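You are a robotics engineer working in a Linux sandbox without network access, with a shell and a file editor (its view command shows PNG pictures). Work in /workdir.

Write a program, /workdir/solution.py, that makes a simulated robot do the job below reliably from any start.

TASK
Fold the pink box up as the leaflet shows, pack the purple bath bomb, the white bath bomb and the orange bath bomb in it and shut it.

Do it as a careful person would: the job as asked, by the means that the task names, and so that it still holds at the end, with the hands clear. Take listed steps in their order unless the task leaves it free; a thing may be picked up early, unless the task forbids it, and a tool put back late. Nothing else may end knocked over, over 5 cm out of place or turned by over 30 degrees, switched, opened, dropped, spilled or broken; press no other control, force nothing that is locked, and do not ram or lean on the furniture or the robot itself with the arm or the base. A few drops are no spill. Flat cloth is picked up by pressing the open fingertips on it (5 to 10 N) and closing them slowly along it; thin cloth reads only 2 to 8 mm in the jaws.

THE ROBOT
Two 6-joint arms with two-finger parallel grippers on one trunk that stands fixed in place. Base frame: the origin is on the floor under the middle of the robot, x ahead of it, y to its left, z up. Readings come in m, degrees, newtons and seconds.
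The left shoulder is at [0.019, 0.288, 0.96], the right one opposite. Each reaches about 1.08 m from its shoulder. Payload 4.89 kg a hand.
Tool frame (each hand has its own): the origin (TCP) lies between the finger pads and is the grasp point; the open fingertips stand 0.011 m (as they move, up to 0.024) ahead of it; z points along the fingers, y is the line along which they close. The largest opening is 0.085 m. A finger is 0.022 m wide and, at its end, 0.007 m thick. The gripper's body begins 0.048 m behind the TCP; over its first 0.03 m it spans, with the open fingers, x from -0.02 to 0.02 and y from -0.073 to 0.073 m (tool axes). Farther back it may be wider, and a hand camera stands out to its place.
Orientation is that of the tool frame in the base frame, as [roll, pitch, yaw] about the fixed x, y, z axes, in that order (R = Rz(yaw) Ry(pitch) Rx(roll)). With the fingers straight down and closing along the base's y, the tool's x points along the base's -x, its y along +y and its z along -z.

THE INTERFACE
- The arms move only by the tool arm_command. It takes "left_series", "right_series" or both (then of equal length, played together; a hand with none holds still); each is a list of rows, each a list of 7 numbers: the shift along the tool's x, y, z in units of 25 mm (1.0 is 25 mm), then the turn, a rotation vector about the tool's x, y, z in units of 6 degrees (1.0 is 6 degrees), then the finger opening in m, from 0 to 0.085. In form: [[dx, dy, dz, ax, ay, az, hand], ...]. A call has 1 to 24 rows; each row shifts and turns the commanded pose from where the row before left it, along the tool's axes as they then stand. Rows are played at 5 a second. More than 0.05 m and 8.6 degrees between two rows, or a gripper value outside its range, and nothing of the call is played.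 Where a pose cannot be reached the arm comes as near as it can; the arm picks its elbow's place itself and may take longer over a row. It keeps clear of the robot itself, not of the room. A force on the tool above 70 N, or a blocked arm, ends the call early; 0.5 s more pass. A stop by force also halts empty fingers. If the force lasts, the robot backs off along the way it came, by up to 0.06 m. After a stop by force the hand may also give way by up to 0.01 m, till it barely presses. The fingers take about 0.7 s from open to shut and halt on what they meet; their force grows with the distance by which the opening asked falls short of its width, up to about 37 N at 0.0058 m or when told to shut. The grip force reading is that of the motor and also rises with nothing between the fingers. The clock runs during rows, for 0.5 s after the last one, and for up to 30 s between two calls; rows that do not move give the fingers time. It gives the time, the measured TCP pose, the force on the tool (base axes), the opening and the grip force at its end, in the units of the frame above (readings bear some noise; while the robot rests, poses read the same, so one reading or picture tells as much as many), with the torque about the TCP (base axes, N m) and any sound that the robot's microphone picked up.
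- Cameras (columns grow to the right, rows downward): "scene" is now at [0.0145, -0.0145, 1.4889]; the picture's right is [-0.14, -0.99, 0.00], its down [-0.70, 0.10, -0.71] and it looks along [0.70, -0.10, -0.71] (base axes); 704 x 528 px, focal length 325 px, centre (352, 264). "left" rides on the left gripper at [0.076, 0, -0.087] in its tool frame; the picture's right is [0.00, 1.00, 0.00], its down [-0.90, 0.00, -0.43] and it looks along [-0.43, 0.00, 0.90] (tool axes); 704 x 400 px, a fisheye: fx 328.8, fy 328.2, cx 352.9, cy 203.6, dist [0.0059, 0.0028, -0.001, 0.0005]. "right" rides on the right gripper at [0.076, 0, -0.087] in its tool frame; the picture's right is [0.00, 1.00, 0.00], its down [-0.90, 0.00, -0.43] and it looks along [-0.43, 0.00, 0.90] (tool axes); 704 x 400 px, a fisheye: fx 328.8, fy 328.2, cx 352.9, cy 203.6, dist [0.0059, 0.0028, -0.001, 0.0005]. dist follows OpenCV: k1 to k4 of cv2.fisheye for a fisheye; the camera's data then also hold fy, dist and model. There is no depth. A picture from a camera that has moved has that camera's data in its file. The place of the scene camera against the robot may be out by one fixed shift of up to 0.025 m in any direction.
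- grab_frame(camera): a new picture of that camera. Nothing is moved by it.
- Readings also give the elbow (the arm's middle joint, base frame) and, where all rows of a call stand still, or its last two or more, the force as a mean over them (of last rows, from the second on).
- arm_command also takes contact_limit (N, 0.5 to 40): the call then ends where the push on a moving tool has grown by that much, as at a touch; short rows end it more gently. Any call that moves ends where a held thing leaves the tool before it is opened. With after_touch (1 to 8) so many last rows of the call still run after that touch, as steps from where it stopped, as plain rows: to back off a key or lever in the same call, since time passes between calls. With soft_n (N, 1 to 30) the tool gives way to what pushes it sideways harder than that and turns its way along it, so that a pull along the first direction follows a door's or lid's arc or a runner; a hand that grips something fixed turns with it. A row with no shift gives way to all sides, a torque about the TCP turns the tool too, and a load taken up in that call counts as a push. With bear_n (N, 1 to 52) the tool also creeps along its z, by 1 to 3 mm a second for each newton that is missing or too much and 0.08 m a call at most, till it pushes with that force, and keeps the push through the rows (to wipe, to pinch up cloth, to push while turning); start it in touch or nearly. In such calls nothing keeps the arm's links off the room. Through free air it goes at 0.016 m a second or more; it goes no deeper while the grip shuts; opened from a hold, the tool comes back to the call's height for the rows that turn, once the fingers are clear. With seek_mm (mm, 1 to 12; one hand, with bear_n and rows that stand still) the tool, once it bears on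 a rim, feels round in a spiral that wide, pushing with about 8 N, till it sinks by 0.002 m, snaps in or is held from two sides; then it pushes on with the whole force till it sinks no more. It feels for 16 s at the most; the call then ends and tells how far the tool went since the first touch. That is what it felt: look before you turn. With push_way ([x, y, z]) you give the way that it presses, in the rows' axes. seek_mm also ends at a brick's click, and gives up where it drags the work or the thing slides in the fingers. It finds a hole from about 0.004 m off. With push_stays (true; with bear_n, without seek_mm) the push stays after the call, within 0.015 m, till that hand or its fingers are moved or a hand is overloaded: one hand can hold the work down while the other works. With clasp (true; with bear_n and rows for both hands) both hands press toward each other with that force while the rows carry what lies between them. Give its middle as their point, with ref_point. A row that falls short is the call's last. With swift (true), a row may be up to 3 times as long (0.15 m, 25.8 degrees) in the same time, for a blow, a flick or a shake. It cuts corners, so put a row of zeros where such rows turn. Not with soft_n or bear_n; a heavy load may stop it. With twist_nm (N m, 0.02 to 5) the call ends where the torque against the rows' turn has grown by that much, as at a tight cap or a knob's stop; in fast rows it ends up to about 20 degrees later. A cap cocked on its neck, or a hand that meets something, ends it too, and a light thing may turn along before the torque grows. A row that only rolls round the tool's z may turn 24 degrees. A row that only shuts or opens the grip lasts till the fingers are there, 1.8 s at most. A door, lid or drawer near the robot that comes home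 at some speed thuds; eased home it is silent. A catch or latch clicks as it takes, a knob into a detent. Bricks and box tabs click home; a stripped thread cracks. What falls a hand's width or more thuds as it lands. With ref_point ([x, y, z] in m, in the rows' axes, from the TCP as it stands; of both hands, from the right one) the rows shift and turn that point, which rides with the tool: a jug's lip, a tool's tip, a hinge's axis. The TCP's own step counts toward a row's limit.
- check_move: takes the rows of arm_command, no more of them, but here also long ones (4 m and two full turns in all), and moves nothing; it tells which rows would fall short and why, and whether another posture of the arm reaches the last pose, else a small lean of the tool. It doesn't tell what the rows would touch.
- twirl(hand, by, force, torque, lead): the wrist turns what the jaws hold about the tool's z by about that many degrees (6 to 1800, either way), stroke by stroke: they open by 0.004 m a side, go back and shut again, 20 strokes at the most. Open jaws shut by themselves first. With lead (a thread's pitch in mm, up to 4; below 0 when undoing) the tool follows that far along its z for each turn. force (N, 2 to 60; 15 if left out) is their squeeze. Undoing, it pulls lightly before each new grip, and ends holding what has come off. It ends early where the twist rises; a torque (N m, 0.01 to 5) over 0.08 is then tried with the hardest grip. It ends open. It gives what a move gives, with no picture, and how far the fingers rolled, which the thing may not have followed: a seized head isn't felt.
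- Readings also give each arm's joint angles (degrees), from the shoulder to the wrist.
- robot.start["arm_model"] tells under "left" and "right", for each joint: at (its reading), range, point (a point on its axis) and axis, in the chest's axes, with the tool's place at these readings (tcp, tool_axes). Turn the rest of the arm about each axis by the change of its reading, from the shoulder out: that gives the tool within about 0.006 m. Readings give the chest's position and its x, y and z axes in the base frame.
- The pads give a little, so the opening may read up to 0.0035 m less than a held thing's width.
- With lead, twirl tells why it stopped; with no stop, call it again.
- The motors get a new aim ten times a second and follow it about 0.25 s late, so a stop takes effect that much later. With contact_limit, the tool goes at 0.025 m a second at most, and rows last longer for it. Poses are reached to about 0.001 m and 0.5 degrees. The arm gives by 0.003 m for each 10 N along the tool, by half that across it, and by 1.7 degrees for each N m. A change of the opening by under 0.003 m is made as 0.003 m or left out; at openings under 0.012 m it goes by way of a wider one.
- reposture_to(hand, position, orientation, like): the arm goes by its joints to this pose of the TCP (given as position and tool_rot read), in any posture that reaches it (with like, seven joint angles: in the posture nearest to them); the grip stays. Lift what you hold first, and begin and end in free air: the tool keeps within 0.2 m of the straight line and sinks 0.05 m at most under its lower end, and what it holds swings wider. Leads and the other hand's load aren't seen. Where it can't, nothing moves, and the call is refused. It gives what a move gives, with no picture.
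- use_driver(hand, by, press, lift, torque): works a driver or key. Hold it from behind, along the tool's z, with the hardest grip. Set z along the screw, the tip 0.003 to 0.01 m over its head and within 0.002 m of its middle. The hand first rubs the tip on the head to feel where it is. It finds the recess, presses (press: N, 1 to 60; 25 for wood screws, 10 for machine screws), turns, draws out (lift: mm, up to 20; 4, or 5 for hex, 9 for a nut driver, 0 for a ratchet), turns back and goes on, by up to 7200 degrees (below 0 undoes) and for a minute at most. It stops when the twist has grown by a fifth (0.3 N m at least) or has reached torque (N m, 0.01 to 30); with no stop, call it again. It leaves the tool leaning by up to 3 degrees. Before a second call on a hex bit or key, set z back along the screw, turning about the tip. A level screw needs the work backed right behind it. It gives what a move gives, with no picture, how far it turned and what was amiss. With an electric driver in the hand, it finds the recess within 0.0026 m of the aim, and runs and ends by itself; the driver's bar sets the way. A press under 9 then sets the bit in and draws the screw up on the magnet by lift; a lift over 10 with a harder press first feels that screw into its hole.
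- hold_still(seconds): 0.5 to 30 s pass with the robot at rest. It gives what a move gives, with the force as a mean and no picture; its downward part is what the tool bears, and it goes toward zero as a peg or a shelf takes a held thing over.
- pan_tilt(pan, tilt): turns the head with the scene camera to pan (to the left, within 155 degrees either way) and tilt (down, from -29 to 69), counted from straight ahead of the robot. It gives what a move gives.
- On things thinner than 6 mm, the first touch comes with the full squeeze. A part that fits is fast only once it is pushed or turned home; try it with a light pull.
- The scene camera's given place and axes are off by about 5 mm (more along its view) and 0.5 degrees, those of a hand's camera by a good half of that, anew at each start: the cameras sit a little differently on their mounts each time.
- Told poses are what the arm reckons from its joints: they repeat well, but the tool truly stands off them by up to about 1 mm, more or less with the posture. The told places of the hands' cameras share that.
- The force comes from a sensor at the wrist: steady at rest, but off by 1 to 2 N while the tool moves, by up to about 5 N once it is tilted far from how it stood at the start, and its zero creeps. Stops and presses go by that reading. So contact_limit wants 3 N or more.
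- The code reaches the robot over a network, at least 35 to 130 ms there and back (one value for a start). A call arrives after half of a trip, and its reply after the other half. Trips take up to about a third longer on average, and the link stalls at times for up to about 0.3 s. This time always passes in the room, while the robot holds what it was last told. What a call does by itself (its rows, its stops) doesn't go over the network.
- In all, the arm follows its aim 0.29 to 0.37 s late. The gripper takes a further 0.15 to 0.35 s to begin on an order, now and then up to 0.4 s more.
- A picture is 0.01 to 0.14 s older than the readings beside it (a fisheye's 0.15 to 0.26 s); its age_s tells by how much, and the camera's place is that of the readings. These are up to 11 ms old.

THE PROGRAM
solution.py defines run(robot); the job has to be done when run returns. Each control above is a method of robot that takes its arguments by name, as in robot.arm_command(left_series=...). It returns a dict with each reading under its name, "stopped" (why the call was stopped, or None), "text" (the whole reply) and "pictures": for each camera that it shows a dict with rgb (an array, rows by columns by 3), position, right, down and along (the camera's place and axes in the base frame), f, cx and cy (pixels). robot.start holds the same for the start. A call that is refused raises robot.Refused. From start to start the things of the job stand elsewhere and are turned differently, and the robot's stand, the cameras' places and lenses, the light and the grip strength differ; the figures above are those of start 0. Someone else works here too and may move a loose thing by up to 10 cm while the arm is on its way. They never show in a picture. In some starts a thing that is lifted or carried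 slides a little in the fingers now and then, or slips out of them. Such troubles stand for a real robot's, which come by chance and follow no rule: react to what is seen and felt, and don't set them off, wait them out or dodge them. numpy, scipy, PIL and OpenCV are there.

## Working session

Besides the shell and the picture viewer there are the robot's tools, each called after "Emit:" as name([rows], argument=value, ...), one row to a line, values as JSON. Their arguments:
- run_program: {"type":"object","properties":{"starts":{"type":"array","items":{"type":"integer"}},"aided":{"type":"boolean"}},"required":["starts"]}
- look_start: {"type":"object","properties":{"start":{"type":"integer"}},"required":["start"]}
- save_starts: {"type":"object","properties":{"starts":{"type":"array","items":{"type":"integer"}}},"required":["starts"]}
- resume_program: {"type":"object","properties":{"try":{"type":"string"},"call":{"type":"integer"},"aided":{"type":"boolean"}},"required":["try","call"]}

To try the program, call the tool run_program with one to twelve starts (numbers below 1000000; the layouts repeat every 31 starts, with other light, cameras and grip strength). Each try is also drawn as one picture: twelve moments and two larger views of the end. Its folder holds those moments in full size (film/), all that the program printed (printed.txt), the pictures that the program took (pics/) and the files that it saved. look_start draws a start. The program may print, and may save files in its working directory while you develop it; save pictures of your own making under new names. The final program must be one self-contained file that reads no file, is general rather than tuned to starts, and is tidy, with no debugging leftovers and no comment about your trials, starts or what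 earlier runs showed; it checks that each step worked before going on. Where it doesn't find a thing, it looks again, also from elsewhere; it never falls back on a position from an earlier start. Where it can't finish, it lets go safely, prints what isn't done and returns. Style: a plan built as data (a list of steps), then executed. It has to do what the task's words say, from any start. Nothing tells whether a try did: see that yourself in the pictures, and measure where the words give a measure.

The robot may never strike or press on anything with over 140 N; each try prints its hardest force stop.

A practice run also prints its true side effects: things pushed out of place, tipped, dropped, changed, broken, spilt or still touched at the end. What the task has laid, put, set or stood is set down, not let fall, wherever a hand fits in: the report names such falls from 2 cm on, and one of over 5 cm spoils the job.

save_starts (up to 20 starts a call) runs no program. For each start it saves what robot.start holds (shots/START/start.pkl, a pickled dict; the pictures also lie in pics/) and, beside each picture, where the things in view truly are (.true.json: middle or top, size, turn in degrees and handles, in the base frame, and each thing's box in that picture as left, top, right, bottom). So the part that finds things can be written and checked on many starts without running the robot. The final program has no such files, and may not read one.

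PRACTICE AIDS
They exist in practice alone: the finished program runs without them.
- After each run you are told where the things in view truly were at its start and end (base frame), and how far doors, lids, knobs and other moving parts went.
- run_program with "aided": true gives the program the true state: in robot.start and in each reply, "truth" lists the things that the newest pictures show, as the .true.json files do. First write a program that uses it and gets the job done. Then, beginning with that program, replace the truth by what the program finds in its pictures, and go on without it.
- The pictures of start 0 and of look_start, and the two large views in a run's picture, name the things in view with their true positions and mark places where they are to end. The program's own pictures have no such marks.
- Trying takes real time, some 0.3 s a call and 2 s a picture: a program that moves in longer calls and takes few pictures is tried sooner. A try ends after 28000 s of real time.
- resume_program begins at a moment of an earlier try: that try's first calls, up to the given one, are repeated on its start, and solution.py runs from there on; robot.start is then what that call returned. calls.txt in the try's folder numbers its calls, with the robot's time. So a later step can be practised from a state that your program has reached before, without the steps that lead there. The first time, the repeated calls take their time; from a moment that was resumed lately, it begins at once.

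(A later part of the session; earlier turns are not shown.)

View /workdir/v/m.png

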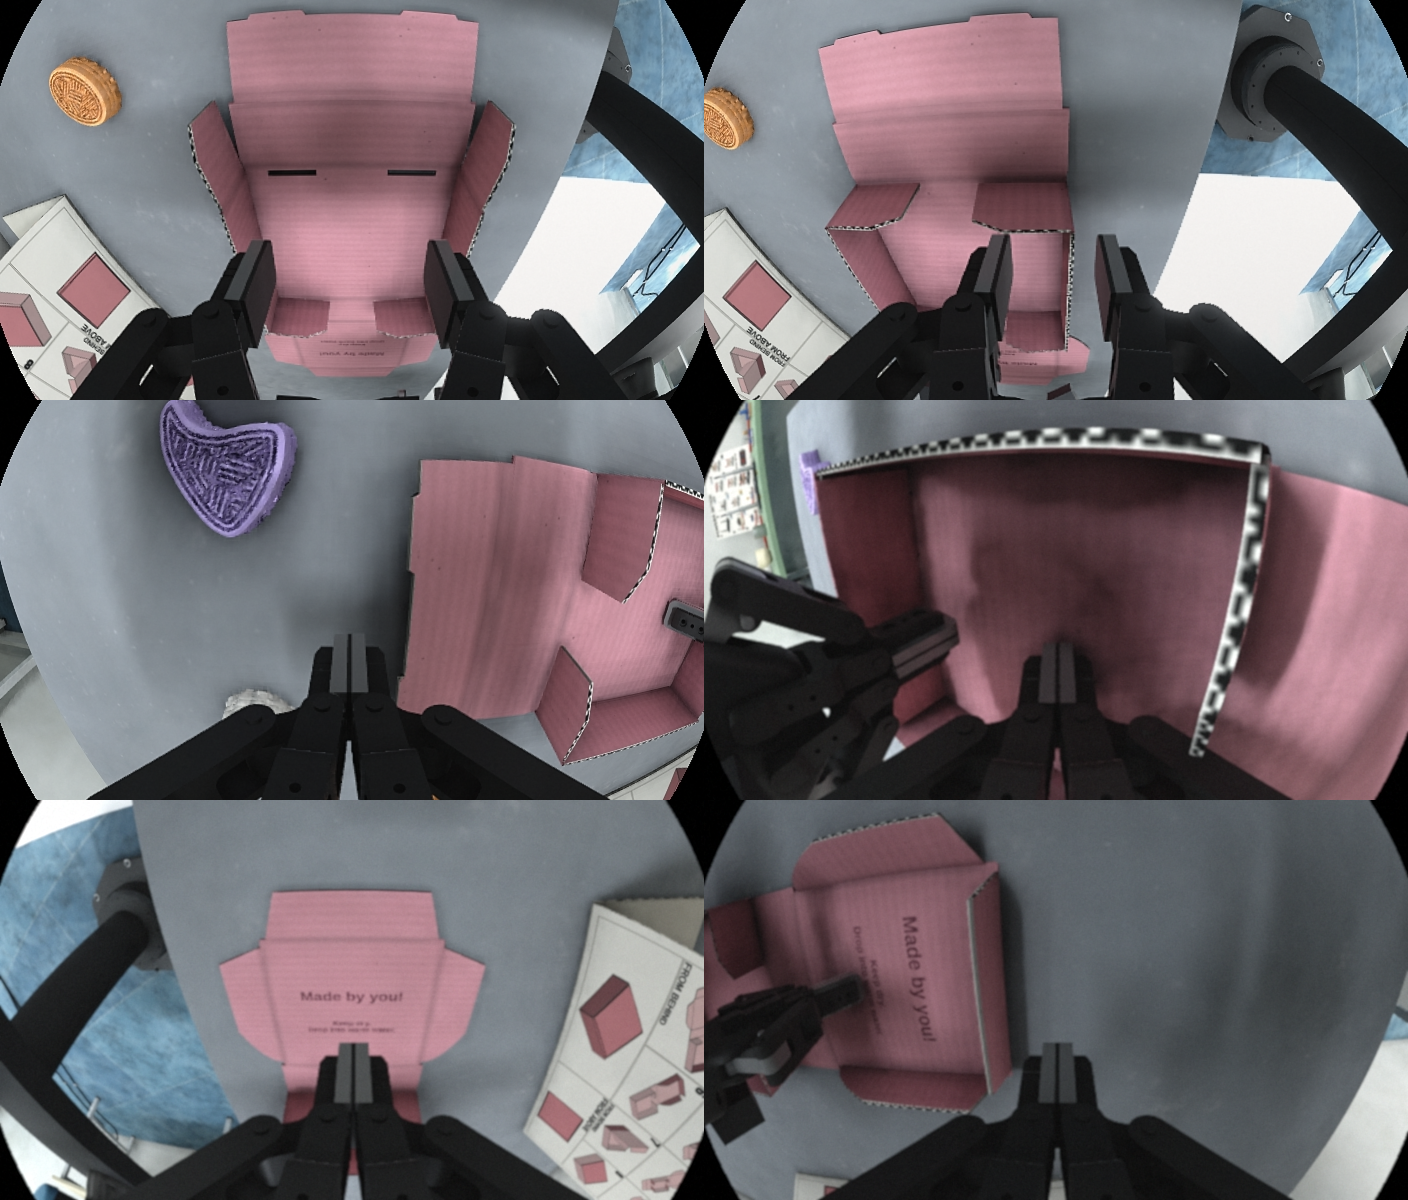

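```bash
cd /workdir; ls; ls dev; cat mk lg lg2; cat dev/base1.py
```

```text
dev
lg
lg2
mk
pics
runs
shots
solution.py
start0
v
base0.py
base1.py
cam.py
maps.py
mont.py
run_a.py
steps1.py
steps2.py
steps3.py
#!/bin/bash
# usage: ./mk files... < run
cat "$@" > solution.py; cat >> solution.py
#!/bin/bash
cat $(ls -d runs/* | tail -1)/log.txt | sed "s/'//g; s/\[ */[/g; s/  */ /g; s/: /:/g; s/, / /g; s/ *\]/]/g" | awk '/^ /{printf "%s",$0; next}{printf "\n%s",$0}' | cut -c1-${1:-220}
#!/bin/bash
./lg 400 | sed 's/fw:[0-9.]* //; s/iw:[0-9.]* //; s/ wt:[0-9.]*//; s/ *lfe:[0-9.]*//; s/ rbe:[0-9.]*//; s/ rs:[0-9.]*//; s/ rfe:[0-9.]*//' | cut -c1-${1:-200}
import numpy as np, cv2, time
from scipy.spatial.transform import Rotation as Rot
np.set_printoptions(precision=4, suppress=True, linewidth=160)
H=('left','right')
def rpy(a): return Rot.from_euler('xyz', a, degrees=True).as_matrix()
def rot(axis, deg):
    axis=np.asarray(axis,float); return Rot.from_rotvec(axis/np.linalg.norm(axis)*np.radians(deg)).as_matrix()
X,Y,Z=np.eye(3)
DOWN=np.diag([-1.,1,-1])
def frame(z, y):
    z=np.asarray(z,float); z=z/np.linalg.norm(z); y=np.asarray(y,float); y=y-z*(y@z); y/=np.linalg.norm(y)
    return np.column_stack([np.cross(y,z),y,z])
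def tip(g): return 0.011+np.sqrt(0.0575**2-(0.037-(0.085-g)/2)**2)-0.044
def sind(a): return np.sin(np.radians(a))
def cosd(a): return np.cos(np.radians(a))
class Bot:
    def __init__(s, robot):
        s.r=robot; s.last=robot.start
        s.p={h:np.array(s.last[h+'_position']) for h in H}
        s.R={h:rpy(s.last[h+'_tool_rot']) for h in H}
        s.g={h:min(0.085,s.last[h+'_finger_gap']) for h in H}
        s.T={}
        s.note(s.last)
    def note(s,r):
        t=r.get('truth')
        if t:
            if isinstance(t,dict): t=t.get('things',t)
            for k in t: s.T[k['name']]=k
            s.seen=[k['name'] for k in t]
    def boxframe(s):
        b=s.T['pink box']; c=np.array(b['centre']); yaw=b['yaw']
        loc={'lid':(0,.1377),'lid flap':(0,.3008),'inner wall':(0,-.1443),'back wall':(0,.0866),'front wall':(0,-.0865),'left side':(-.0815,0),'right side':(.0815,0)}
        A=[(0,0)];B=[c[:2]]
        flat=abs(s.T.get('pink box back wall',{}).get('now',0))<2
        for k,v in loc.items():
            n='pink box '+k
            if n in s.seen and (k in('back wall','front wall','left side','right side') or (flat and k=='lid')): A.append(v);B.append(s.T[n]['pivot'][:2])
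        A=np.array(A);B=np.array(B)
        if len(A)>2:
            a=A-A.mean(0);bb=B-B.mean(0)
            yaw=np.degrees(np.arctan2((a[:,0]*bb[:,1]-a[:,1]*bb[:,0]).sum(),(a*bb).sum()))
        s.BR=rot(Z,yaw); s.Bc=np.array([*(B.mean(0)-s.BR[:2,:2]@A.mean(0)),0.74]); s.yaw=yaw
    def W(s,p): return s.Bc+s.BR@np.asarray(p,float)
    def L(s,p): return s.BR.T@(np.asarray(p,float)-s.Bc)
    def sync(s,h):
        s.p[h]=np.array(s.last[h+'_position']); s.R[h]=rpy(s.last[h+'_tool_rot'])
    def rows(s,h,way,step=0.04,turn=8,ns=None):
        p,R,g=s.p[h],s.R[h],s.g[h]; out=[]
        for k,(p1,R1,g1) in enumerate(way):
            p1=np.asarray(p1,float)
            rv=Rot.from_matrix(R.T@R1).as_rotvec()
            n=max(1,int(np.ceil(max(np.linalg.norm(p1-p)/step,np.degrees(np.linalg.norm(rv))/turn))))
            if ns: n=ns[k]
            d=(p1-p)/n; dR=Rot.from_rotvec(rv/n).as_matrix()
            for i in range(n):
                out.append([*(R.T@d/0.025),*(np.degrees(rv/n)/6),g1]); R=R@dR
            p,R,g=p1,R1,g1
        s.p[h],s.R[h],s.g[h]=p,R,g
        return [[float(v) for v in r] for r in out]
    def pose(s,h,t,R=None,g=None):
        """tip position and orientation in the box frame -> TCP pose"""
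        R=s.R[h] if R is None else s.BR@R; g=s.g[h] if g is None else g
        return (s.W(t)-R[:,2]*tip(g),R,g)
    def tipnow(s,h):
        R=rpy(s.last[h+'_tool_rot']); return s.L(np.array(s.last[h+'_position'])+R[:,2]*tip(s.last[h+'_finger_gap']))
    def play(s,rows,**kw):
        n=max(len(v) for v in rows.values())
        for h in rows: rows[h]=rows[h]+[[0,0,0,0,0,0,rows[h][-1][6]]]*(n-len(rows[h]))
        for i in range(0,n,24):
            s.last=s.r.arm_command(**{h+'_series':rows[h][i:i+24] for h in rows},**kw); s.note(s.last)
            if s.last['stopped'] or 'out of reach' in s.last['text']:
                for h in rows: s.sync(h)
                break
        return s.last
    def go(s,h,t,R=None,g=None,step=0.04,tag='',**kw):
        s.play({h:s.rows(h,[s.pose(h,t,R,g)],step)},**kw); s.log(h,tag,t); return s.last
    def path(s,h,way,step=0.04,tag='',**kw):
        out=[]; R=s.BR.T@s.R[h]; g=s.g[h]
        for w in way:
            if len(w)>1 and w[1] is not None: R=w[1]
            if len(w)>2: g=w[2]
            out.append(s.pose(h,w[0],R,g))
        s.play({h:s.rows(h,out,step)},**kw); s.log(h,tag,way[-1][0]); return s.last
    def log(s,h,tag='',t=None):
        l=s.last
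        f=s.BR.T@np.array(l[h+'_contact_force'])
        e='' if t is None else ' err'+str(np.round((s.tipnow(h)-t)*1000,1))
        ex=[x[:200] for x in l['text'].split('\n') if not x.startswith(('time_s','left_','right_','chest','head pan','left joints','right joints','stopped'))]
        if t is not None:
            da=np.degrees(np.linalg.norm(Rot.from_matrix(s.R[h].T@rpy(l[h+'_tool_rot'])).as_rotvec()))
            if da>0.8: ex.append(f'dR{da:.1f}')
        print(f"{l['time_s']:.0f}s {tag} {h[0]} tip{np.round(s.tipnow(h)*1000,1)}{e} F{np.round(f,1)} g{l[h+'_finger_gap']*1000:.1f}",(l['stopped'] or '')[:70],*ex)
    def ang(s,tag=''):
        ab=lambda n:''.join(w[0] for w in n.split()[2:]) if len(n.split())>3 else n.split()[2]
        b=s.T['pink box']
        if 'pink box lid' in s.seen:
            v=s.BR.T@(np.array(s.T['pink box lid']['pivot'])-b['centre']); tag+=' BW%.0f'%np.degrees(np.arctan2(v[2],v[1]-0.0866))
        print('   ',tag,{ab(n):s.T[n]['now'] for n in sorted(s.seen) if 'now' in s.T[n] and abs(s.T[n]['now'])>0.4},'box',np.round(s.L(b['centre'])*1000),round(b['yaw']-s.yaw,1),b['tilt'])
    def snap(s,cam='scene',tag=''):
        r=s.r.grab_frame(camera=cam); s.note(r); s.ang(tag+' '+cam); return r['pictures'][cam]
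_log=open('log.txt','w')
def print(*a):
    _log.write(' '.join(str(x) for x in a)+'\n'); _log.flush()
```

```bash
cd /workdir; cat dev/steps1.py; cat dev/steps2.py; cat dev/steps3.py; cat dev/run_a.py
```

```text
T=0.0028
def lean(a,axis=X): return rot(axis,a)
def corners(R,g=0.0):
    return np.array([R@[sx*0.011,sy*(0.007+g/2),0] for sx in(-1,1) for sy in(-1,1)])
def low(R,g=0.0): return corners(R,g)[:,2].min()
def press(b,h,xy,R,g=0.0,force=45,z=T):
    p=np.array([xy[0],xy[1],z-low(R,g)])
    b.go(h,p+[0,0,0.09],R,g)
    b.path(h,[(p+[0,0,0.02],),(p+[0,0,0.004],)])
    f0=b.BR.T@np.array(b.last[h+'_contact_force'])
    q=p-[0,0,force*0.00042]
    b.go(h,q,step=0.004,tag='press')
    f=b.BR.T@np.array(b.last[h+'_contact_force'])-f0
    q=q+[f[0]*0.0003,f[1]*0.0003,(f[2]-force)*0.00045]
    b.go(h,q,step=0.004,tag='press')
def lift(b,h,dz=0.1):
    t=b.L(b.p[h]+b.R[h][:,2]*tip(b.g[h])); b.path(h,[(t+[0,0,0.02],),(t+[0,0,dz],)],step=0.03)
def flap(b,h,hinge,u,L,R,peak,first=45,shift=0.0,N=22,rho=None):
    hinge=np.array([*hinge,0.0]); u=np.array([*u,0.0]); C=corners(R)
    off=u*(-(C@u).min())+Z*(-C[:,2].min())
    off=off-np.cross(Z,u)*(C[C[:,2]<C[:,2].min()+1e-4].mean(0)@np.cross(Z,u))
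    pt=lambda a,z: hinge+u*a+Z*z+off
    b.go(h,pt(L+0.006,0.09),R,0.0)
    b.path(h,[(pt(L+0.006,0.02),),(pt(L+0.006,0.004),)])
    f0=b.BR.T@np.array(b.last[h+'_contact_force'])
    rad=b.p[h]-np.array([0.06,0.42 if h=='left' else -0.42,0]); rad[2]=0; rad=b.BR.T@rad/np.linalg.norm(rad)
    z0=-0.0012-0.00012*N*(u@rad)
    r=L-N*0.0004
    b.path(h,[(pt(L+0.005,min(z0,0)),),(pt(r,z0),)],step=0.003,tag='edge')
    for i in range(3):
        n=(b.BR.T@np.array(b.last[h+'_contact_force'])-f0)@u
        if n>N-2: break
        r-=min(0.006,(N-n)*0.00055)
        b.go(h,pt(r,z0),step=0.003,tag='edge')
    b.ang()
    c=L-(b.tipnow(h)-off-hinge)@u      # shift of the hinge
    r+=c
    b.path(h,[(pt(r*cosd(a)-c,z0+r*sind(a)),) for a in np.arange(5,first+1,5)],tag='arc'); b.ang()
    b.log('right' if h=='left' else 'left','holder')
    hinge=hinge-u*c*0.5
    if peak is None: return pt
    r=L+0.012
    b.path(h,[(pt(r*cosd(first),r*sind(first)),),(pt(r,r*sind(first)),),(pt(L+0.004,0.003),)],step=0.02); b.ang()
    rho=rho or L-0.013
    side=np.cross(Z,u); side=side*np.sign(side@[0.001,1,0])*shift
    def at(a):
        r=np.interp(a,[0,60],[L-0.006,rho]); k=np.interp(a,[60,100],[0,1])
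        return (pt(r*cosd(a)+k*T/2*sind(a),0.001+r*sind(a)-k*T/2*cosd(a))+k*side,)
    b.path(h,[at(a) for a in np.arange(0,143,7.5)],tag='over'); b.ang()
    for a in np.arange(150,peak+1,5): b.path(h,[at(a)],tag=f'over{a}'); b.ang()
    b.path(h,[at(a) for a in np.linspace(peak,90,6)[1:]]+[(pt(0.03,rho+0.004)+side,),(pt(0.04,0.09)+side,)],step=0.02); b.ang()
def ear(b,h,sx,sy,R,gap=0.017):
    def pt(xa,dy,z,g): return (np.array([sx*(xa+g/2),sy*(0.083+dy),z]),R,g)
    g=0.06; z=0.019; r=0.042
    cor=lambda a: pt(0.0815+0.0015*cosd(a)-r*sind(a)+0.011,r*cosd(a)+0.011+0.0015*sind(a),z,g)
    b.go(h,*pt(0.128,0.05,0.10,g))
    b.go(h,*pt(0.128,0.05,z,g))
    b.path(h,[cor(a) for a in range(-15,91,15)],step=0.008,tag='ear1'); b.ang()
    b.path(h,[pt(0.052,-0.005,z,g),pt(0.054,-0.02,z+0.003,g)],step=0.006,tag='ear2'); b.ang()
    z+=0.003
    b.path(h,[pt(0.054,-0.02,z,k) for k in (0.05,0.04)]+[pt(0.086-k,-0.02,z,k) for k in np.linspace(0.032,gap,4)]+[pt(0.086-gap,-0.02,z,gap)]*3,tag='ear3'); b.ang()
    b.path(h,[pt(0.054,-0.02,z,g)]*3+[pt(0.052,-0.0,z,g),pt(0.055,0.025,z+0.005,g),pt(0.06,0.035,0.10,g)],step=0.015,tag='out'); b.ang()
def front(b,h):
    pt=flap(b,h,(0,-0.0865),(0,-1),0.105,DOWN,None,N=12,first=45)
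    b.snap('right')
def roll(b,h):
    def A(y,z,g,l):
        R=lean(l)@DOWN; return (np.array([0,y,z])-R[:,1]*g/2,R,g)
    b.path(h,[A(-0.21,0.09,0.0,0),A(-0.21,0.02,0.0,0)]); b.ang()
    b.path(h,[A(-0.0865-0.007-r*cosd(a),r*sind(a),0.0,0) for a,r in zip(np.arange(5,61,5),np.linspace(0.099,0.09,12))],tag='up'); b.ang()
    b.path(h,[A(-0.0865-0.008-0.09*cosd(a),0.09*sind(a),g,l) for a,g,l in[(66,0.01,5),(72,0.02,10),(78,0.03,15),(84,0.04,20),(90,0.05,25)]],tag='up'); b.ang()
    b.snap('right')
    for k in [(-0.069,0.084,0.05,25),(-0.054,0.069,0.05,25),(-0.045,0.054,0.05,25),(-0.049,0.035,0.043,15),(-0.061,0.020,0.029,5),(-0.070,0.017,0.019,0),(-0.076,0.017,0.013,0),(-0.079,0.017,0.008,0)]:
        b.path(h,[A(*k)]*2,step=0.005,tag='roll'); b.ang(); print(b.last['right_gripper_force'])
    b.snap('left')
    b.path(h,[A(-0.068,0.017,0.03,0)]*4+[A(-0.068,0.1,0.03,0)]); b.ang()
def refresh(b,cam='scene'):
    b.snap(cam); b.boxframe()
def A(y,z,g,l,x=0.0):
    """pad-side tip corner of the -y finger (B) at (y,z)"""
    R=lean(l)@DOWN; return (np.array([x,y,z])+R[:,1]*g/2,R,g)
def inner1(b,h):
    pt=lambda a,z: np.array([0,-0.1374-a-0.007,z])
    L=0.054
    b.go(h,pt(L+0.006,0.09),DOWN,0.0)
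    b.path(h,[(pt(L+0.006,0.02),),(pt(L+0.006,0.004),)])
    b.path(h,[(pt(L+0.005,-0.0012),),(pt(L-0.005,-0.0012),)],step=0.003,tag='edge'); b.ang()
    for a in (5,10,20,30,40,50,60):
        r=np.interp(a,[0,15,60],[L-0.005,L-0.009,L-0.011])
        b.path(h,[(pt(r*cosd(a),-0.0012+r*sind(a)),)],step=0.004,tag=f'arc{a}'); b.ang()
    b.path(h,[(pt(0.07,0.045),)],step=0.01); b.ang()
def roll(b,h):
    def A(y,z,g,l):
        R=lean(l)@DOWN; return (np.array([0,y,z])-R[:,1]*g/2,R,g)
    def O(y,z,g,l): return A(y-0.007*cosd(l),z-0.007*sind(l),g,l)
    b.path(h,[O(-0.205,0.045,0.0,25),O(-0.195,0.0075,0.0,25),O(-0.177,0.008,0.0,25)],step=0.012); b.ang()
    for a,r,g in [(15,.086,0),(30,.083,0),(45,.08,0),(60,.08,0),(75,.08,0.02),(90,.08,0.04),(100,0.08,0.05)]:
        b.path(h,[O(-0.0865-r*cosd(a),r*sind(a),g,25)],step=0.008,tag=f'up{a}'); b.ang()
    b.snap('right')
    for k in [(-0.064,0.072,0.05,25),(-0.054,0.064,0.05,25),(-0.048,0.054,0.047,25),(-0.049,0.035,0.043,15),(-0.061,0.020,0.029,5),(-0.070,0.017,0.019,0),(-0.076,0.017,0.013,0),(-0.079,0.017,0.008,0)]:
        b.path(h,[A(*k)]*2,step=0.005,tag='roll'); b.ang(); print(b.last['right_gripper_force'])
    b.snap('right')
    b.path(h,[A(-0.068,0.017,0.03,0)]*4+[A(-0.068,0.1,0.03,0)]); b.ang()
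def flap2(b,h,hinge,u,L,R,peak,N=15,first=70,fine=False):
    hinge=np.array([*hinge,0.0]); u=np.array([*u,0.0])
    C=corners(R); off=u*(-(C@u).min())+Z*(-C[:,2].min())
    off=off-np.cross(Z,u)*(C[C[:,2]<C[:,2].min()+1e-4].mean(0)@np.cross(Z,u))
    pt=lambda a,z: hinge+u*a+Z*z+off
    b.go(h,pt(L+0.006,0.09),R,0.0); b.sync(h)
    b.path(h,[(pt(L+0.006,0.02),),(pt(L+0.006,0.004),)])
    f0=b.BR.T@np.array(b.last[h+'_contact_force'])
    rad=b.p[h]-np.array([0.06,0.42 if h=='left' else -0.42,0]); rad[2]=0; rad=b.BR.T@rad/np.linalg.norm(rad)
    z0=-0.0012-0.00012*N*max(0,u@rad)
    r=L-N*0.0004
    b.path(h,[(pt(L+0.005,-0.001),),(pt(r,z0),)],step=0.003,tag='edge')
    for i in range(3):
        n=(b.BR.T@np.array(b.last[h+'_contact_force'])-f0)@u
        if n>N-2: break
        r-=min(0.006,(N-n)*0.00055)
        b.go(h,pt(r,z0),step=0.003,tag='edge')
    way=[(pt((r-np.interp(a,[0,20],[0,0.002]))*cosd(a),z0+(r-np.interp(a,[0,20],[0,0.002]))*sind(a)),) for a in np.arange(5,first+1,5)]
    if fine:
        for w in way: b.path(h,[w],tag='arc'); b.ang()
    else: b.path(h,way,tag='arc'); b.ang()
    if peak is None: return pt
    r=L+0.008
    b.path(h,[(pt(r*cosd(first-10),r*sind(first-10)),),(pt(r,r*sind(first-10)-0.01),),(pt(L+0.006,0.008),)],step=0.02); b.ang()
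    rho=L-0.009
    def at(a):
        r=np.interp(a,[0,60],[L-0.008,rho]); k=np.interp(a,[60,100],[0,1])
        return (pt(r*cosd(a)+k*T/2*sind(a),0.001+r*sind(a)-k*T/2*cosd(a)),)
    b.path(h,[at(a) for a in np.arange(15,143,7.5)],tag='over'); b.ang()
    goal=at(peak)[0]; q=goal.copy()
    b.path(h,[at(a) for a in np.arange(147,peak+1,6)]+[(q,)],tag='over'); b.ang()
    for i in range(3):
        e=b.tipnow(h)-goal
        if e[2]<0.001: break
        q=q-np.clip(e,-0.006,0.006); b.go(h,q,tag='over'); b.ang()
    b.last=b.r.hold_still(seconds=10); b.note(b.last); b.log(h,'held'); b.ang()
    b.path(h,[at(a) for a in np.linspace(peak,90,6)[1:]]+[(pt(0.02,rho+0.004),),(pt(0.03,0.09),)],step=0.02); b.ang()
def ear2(b,h,sx,sy,R,gap=0.02,a0=-45):
    def pt(xa,dy,z,g): return (np.array([sx*(xa+g/2),sy*(0.083+dy),z]),R,g)
    g=0.06; z=0.019; r=0.042
    cor=lambda a: pt(0.0815+0.0015*cosd(a)-r*sind(a)+0.011,r*cosd(a)+0.011+0.0015*sind(a),z,g)
    b.go(h,*pt(0.145,0.035,0.10,g)); b.sync(h)
    b.go(h,*pt(0.145,0.035,z,g))
    b.path(h,[cor(a) for a in range(a0,91,15)],step=0.008,tag='ear1'); b.ang()
    b.path(h,[pt(0.052,0.003,z,0.045)]*3+[pt(0.052,0.003,z,0.034)]*3+[pt(0.052,-0.02,z+0.003,0.034)],step=0.006,tag='ear2'); b.ang()
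    z+=0.003
    b.path(h,[pt(0.084-k,-0.02,z,k) for k in np.linspace(0.030,gap,4)]+[pt(0.084-gap,-0.02,z,gap)]*20,tag='ear3'); b.ang()
    b.path(h,[pt(0.084-k,-0.02,z,k) for k in np.linspace(gap,0.034,4)]+[pt(0.050,-0.0,z,0.034),pt(0.050,0.025,z+0.005,0.034),pt(0.055,0.035,0.10,0.034)],step=0.015,tag='out'); b.ang()
def A(y,z,g,l):
    R=lean(l)@DOWN; return (np.array([0,y,z])-R[:,1]*g/2,R,g)
def O(y,z,g,l): return A(y-0.007*cosd(l),z-0.007*sind(l),g,l)
def raise_(b,h):
    b.path(h,[O(-0.205,0.045,0.0,25),O(-0.195,0.0075,0.0,25),O(-0.177,0.008,0.0,25)],step=0.012); b.ang()
    b.path(h,[O(-0.0865-r*cosd(a),r*sind(a),0,25) for a,r in [(15,.086),(30,.083),(45,.083),(60,.084),(75,.085),(90,.085),(100,0.085)]],step=0.008,tag='up'); b.ang()
    for ph,l in [(135,25),(150,25),(165,25),(180,20),(195,15),(210,10),(225,5),(240,0)]:
        s=0.037; y=-0.083-s*cosd(ph)+0.0014*sind(ph)*-1; z=0.057+s*sind(ph)-0.0014*cosd(ph)
        k=np.interp(ph,[180-l,200],[0,0.014])
        b.path(h,[O(y+k*cosd(l),z+k*sind(l),0,l)],step=0.006,tag=f'ph{ph}'); b.ang()
RX=rot(Z,90)@DOWN
def OX(y,z,l,k=1,g=0.0):
    """k=1: the +y corner of the tip at (y,z); k=-1: the -y corner"""
    return (np.array([0,y-k*0.011*cosd(l),z-k*0.011*sind(l)]),lean(l)@RX,g)
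def raise2(b,h):
    b.path(h,[OX(-0.205,0.06,20)]); b.sync(h)
    b.path(h,[OX(-0.195,0.010,20),OX(-0.177,0.010,20)],step=0.012); b.ang()
    b.path(h,[OX(-0.0865-r*cosd(a),r*sind(a),20) for a,r in [(15,.086),(30,.083),(45,.083),(60,.084),(75,.085),(90,.085),(100,0.085)]],step=0.008,tag='up'); b.ang()
    way=[]
    for ph,l,k in [(135,20,1),(150,15,1),(165,10,1),(180,0,0),(195,0,-1),(210,0,-1),(225,0,-1),(240,0,-1)]:
        s=0.037; y=-0.083-s*cosd(ph)+0.0014*sind(ph)*-1; z=0.057+s*sind(ph)-0.0014*cosd(ph)
        way.append(OX(y,z,l,k))
    b.path(h,way,step=0.006,tag=f'ph{ph}'); b.ang()
RXL=rot(Z,-90)@DOWN
def LX(y,z,l,k=1):
    """k=1: the -y corner of the left tip at (y,z)"""
    return (np.array([0,y+k*0.011*cosd(l),z-k*0.011*sind(l)]),lean(-l)@RXL,0.0)
def lidlift(b,h,top=55):
    O=np.array([0,0.0866,0.0014]); R0=lean(7)@DOWN; p0=np.array([0,0.2985,0.019])
    b.go(h,p0+[0,0,0.08],R0,0.03); b.sync(h)
    b.go(h,p0,R0,0.03)
    b.path(h,[(p0,R0,0.0)]*6,tag='pinch')
    b.path(h,[(O+lean(a)@(p0-O),lean(a)@R0,0.0) for a in np.arange(5,top+1,5)]+[(O+lean(top)@(p0-O),)]*12,tag='lift'); b.ang()
    a=25
    b.path(h,[(O+lean(a)@(p0-O),lean(a)@R0,0.0) for a in np.arange(top,a-1,-5)],tag='down'); b.ang()
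    p=O+lean(a)@(p0-O); R=lean(a)@R0
    b.path(h,[(p,R,0.04)]*5+[(p-R[:,2]*0.05,R,0.04)],tag='free'); b.ang()
def lidup(b,h):
    b.path(h,[LX(0.33,0.22,20)]); b.path(h,[LX(0.33,0.06,45)]); b.sync(h)
    b.path(h,[LX(0.0866+r*cosd(a),r*sind(a),45) for a,r in [(15,0.225),(16,0.2),(25,0.195)]+[(a,0.193) for a in range(30,96,5)]],tag='up'); b.ang()
def lidpt(bw,lid,s):
    t=bw+lid
    return (0.0866+0.0511*cosd(bw)+s*cosd(t)+0.0014*sind(t), 0.0014+0.0511*sind(bw)+s*sind(t)-0.0014*cosd(t))
def holdfront(b,h):
    R=lean(0)@DOWN
    b.go(h,[0,-0.083,0.12],R,0.04); b.sync(h)
    b.go(h,[0,-0.083,0.028],R,0.04)
    b.path(h,[([0,-0.083,0.026],R,0.0)]*6,tag='hold')
def unhold(b,h):
    R=DOWN
    b.path(h,[([0,-0.083,0.026],R,0.03)]*5+[([0,-0.083,0.07],R,0.03),([0,-0.2,0.12],R,0.03)],tag='unhold')
def lidlift(b,h,top=33):
    O=np.array([0,0.0866,0.0014]); R0=lean(7)@DOWN; p0=np.array([0,0.2985,0.022])
    b.go(h,p0+[0,0,0.08],R0,0.03); b.sync(h)
    b.go(h,p0,R0,0.03)
    b.path(h,[(p0,R0,0.0)]*6,tag='pinch')
    at=lambda a,g=0.0:(O+lean(a)@(p0-O),lean(a*0.9)@R0,g)
    b.path(h,[at(a) for a in np.linspace(5,top,6)]+[at(top)]*18,tag='lift'); b.ang()
    b.path(h,[at(a) for a in np.linspace(top,14,4)]+[at(14,0.03)]*4,tag='down'); b.ang()
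    p,R,g=at(14,0.03)
    b.path(h,[(p-R[:,2]*0.05,R,0.03)],tag='free'); b.ang()
def lidlift(b,h,top=40):
    O=np.array([0,0.0866,0.0014]); R0=lean(7)@DOWN; p0=np.array([0,0.2985,0.022])
    b.go(h,p0+[0,0,0.08],R0,0.03); b.sync(h)
    b.go(h,p0,R0,0.03)
    b.path(h,[(p0,R0,0.0)]*6,tag='pinch')
    at=lambda a,g=0.0,t=0.003:(O+lean(a)@(p0-O+[0,t,0]),lean(a*0.8)@R0,g)
    b.path(h,[at(a) for a in np.linspace(5,top,6)]+[at(top)]*18,tag='lift'); b.ang()
    b.path(h,[at(a,t=0) for a in np.linspace(top,22,4)]+[at(22,0.03,0)]*4,tag='down'); b.ang()
    p,R,g=at(22,0.03,0)
    b.path(h,[(p-R[:,2]*0.05,R,0.03)],tag='free'); b.ang()
def lidlift2(b,h):
    L=0.2156
    b.path(h,[LX(0.312,0.10,0)]); b.sync(h)
    b.path(h,[LX(0.312,0.02,0),LX(0.312,0.0005,0),LX(0.0866+L-0.004,0.0,0)],step=0.01,tag='edge'); b.ang()
    for a,r in [(5,.211),(10,.211),(20,.211),(30,.211),(40,.2105),(50,.21),(60,.209),(70,.208),(80,.207),(90,.206)]:
        b.path(h,[LX(0.0866+r*cosd(a),r*sind(a),np.interp(a,[0,90],[0,10]))],step=0.01,tag=f'a{a}'); b.ang()
def LP(bw,lid,s,l,k=1): return LX(*lidpt(bw,lid,s),l,k)
def presstop(b,h,force=30,l=15):
    R=DOWN
    b.path(h,[([0,-0.083,0.026],R,0.025)]*5+[([0,-0.083,0.08],R,0.025)],tag='unhold'); b.ang()
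    b.path(h,[OX(-0.083,0.09,l)]); b.sync(h); b.path(h,[OX(-0.083,0.062,l)]); b.path(h,[OX(-0.083,0.057-force*0.00042,l)],step=0.004,tag='press'); b.ang()
def flap3(b,h,hinge,u,L,R,peak,dwell=10,N=12,first=70):
    hinge=np.array([*hinge,0.0]); u=np.array([*u,0.0])
    C=corners(R); off=u*(-(C@u).min())+Z*(-C[:,2].min())
    off=off-np.cross(Z,u)*(C[C[:,2]<C[:,2].min()+1e-4].mean(0)@np.cross(Z,u))
    pt=lambda a,z: hinge+u*a+Z*z+off
    b.go(h,pt(L+0.006,0.09),R,0.0); b.sync(h)
    b.path(h,[(pt(L+0.006,0.02),),(pt(L+0.006,0.004),)])
    f0=b.BR.T@np.array(b.last[h+'_contact_force'])
    rad=b.p[h]-np.array([0.06,0.42 if h=='left' else -0.42,0]); rad[2]=0; rad=b.BR.T@rad/np.linalg.norm(rad)
    z0=-0.0012-0.00012*N*max(0,u@rad)
    r=L-N*0.0004
    b.path(h,[(pt(L+0.005,-0.001),),(pt(r,z0),)],step=0.003,tag='edge')
    for i in range(3):
        n=(b.BR.T@np.array(b.last[h+'_contact_force'])-f0)@u
        if n>N-2: break
        r-=min(0.006,(N-n)*0.00055)
        b.go(h,pt(r,z0),step=0.003,tag='edge')
    way=[(pt((r-np.interp(a,[0,20],[0,0.002]))*cosd(a),z0+(r-np.interp(a,[0,20],[0,0.002]))*sind(a)),) for a in np.arange(5,first+1,5)]
    b.path(h,way,tag='arc'); b.ang()
    r=L+0.008
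    b.path(h,[(pt(r*cosd(first-10),r*sind(first-10)),),(pt(r,r*sind(first-10)-0.01),),(pt(L+0.006,0.008),)],step=0.02); b.ang()
    rho=L-0.009
    def at(a):
        r=np.interp(a,[0,60],[L-0.008,rho]); k=np.interp(a,[60,100],[0,1])
        return (pt(r*cosd(a)+k*T/2*sind(a),0.001+r*sind(a)-k*T/2*cosd(a)),)
    b.path(h,[at(a) for a in np.arange(15,peak,7.5)]+[at(peak)],tag='over'); b.ang()
    if dwell: b.last=b.r.hold_still(seconds=dwell); b.note(b.last); b.log(h,'held'); b.ang()
    if peak>140: b.path(h,[at(a) for a in np.linspace(peak,90,6)[1:]]+[(pt(0.02,rho+0.004),),(pt(0.03,0.09),)],step=0.02); b.ang()
    else: b.path(h,[at(a) for a in np.linspace(peak,40,6)[1:]]+[(pt(0.05,rho),),(pt(0.05,0.09),)],step=0.02); b.ang()
def lidframe(bw,lid):
    t=bw+lid
    return np.array([0,0.0866+0.0511*cosd(bw),0.0014+0.0511*sind(bw)]),np.array([0,cosd(t),sind(t)]),np.array([0,sind(t),-cosd(t)])
def V(bw,lid,s,beta,d,a,tt=None):
    """open fingers astride the lid's near edge: one tip on the lid a from the edge, the other d down the wing"""
    o,e,n=lidframe(bw,lid)
    A=o+e*s+n*0.0014+X*(-0.0784+a)
    if tt is not None: n=np.array([0,sind(tt),-cosd(tt)])
    zt=-n*cosd(beta)+X*sind(beta); yt=X*cosd(beta)+n*sind(beta)
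    return (A-yt*d/2,frame(zt,-yt),d)
def V(bw,lid,s,gam,beta,g,a):
    o,e,n=lidframe(bw,lid)
    A=o+e*s+n*0.0014+X*(-0.0784+a)
    yt=X*cosd(beta)+n*sind(beta); zp=-n*cosd(beta)+X*sind(beta)
    zt=zp*cosd(gam)-e*sind(gam); xe=e*cosd(gam)+zp*sind(gam)
    return (A-yt*g/2-xe*0.011,frame(zt,yt),g)
def VW(bw,lid,s,gam,w,a=0.031,r=0.033):
    dx=(-0.0784+a)-(-0.077-r*cosd(w)-0.0014*sind(w)); dn=0.0014-(-r*sind(w)+0.0014*cosd(w))
    return V(bw,lid,s,gam,np.degrees(np.arctan2(dn,dx)),float(np.hypot(dx,dn)),a)
def run(robot):
    b=Bot(robot); b.boxframe(); refresh(b)
    press(b,'right',(0,0.0),lean(40)@DOWN)
    RL=lean(-18)@rot(Z,-90)@DOWN
    flap2(b,'left',(-0.0815,0.02),(-1,0),0.0512,RL,150); b.boxframe()
    flap2(b,'left',(0.0815,0.02),(1,0),0.0512,RL,150); refresh(b)
    RE=rot(Y,-12)@lean(-15)@rot(Z,-90)@DOWN
    ear2(b,'left',1,1,RE); b.boxframe()
    ear2(b,'left',-1,1,lean(-15)@rot(Z,-90)@DOWN); b.snap('left')
    lift(b,'right'); b.go('right',[0,-0.12,0.12],lean(15)@rot(Z,90)@DOWN,0.06); b.snap('right'); b.boxframe()
    press(b,'left',(0,0.02),lean(-35)@DOWN); b.boxframe()
    RE=lean(15)@rot(Z,90)@DOWN
    ear2(b,'right',1,-1,rot(Y,-12)@RE); b.boxframe()
    ear2(b,'right',-1,-1,RE); b.snap('right'); b.boxframe()
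    inner1(b,'right'); b.snap('right')
```

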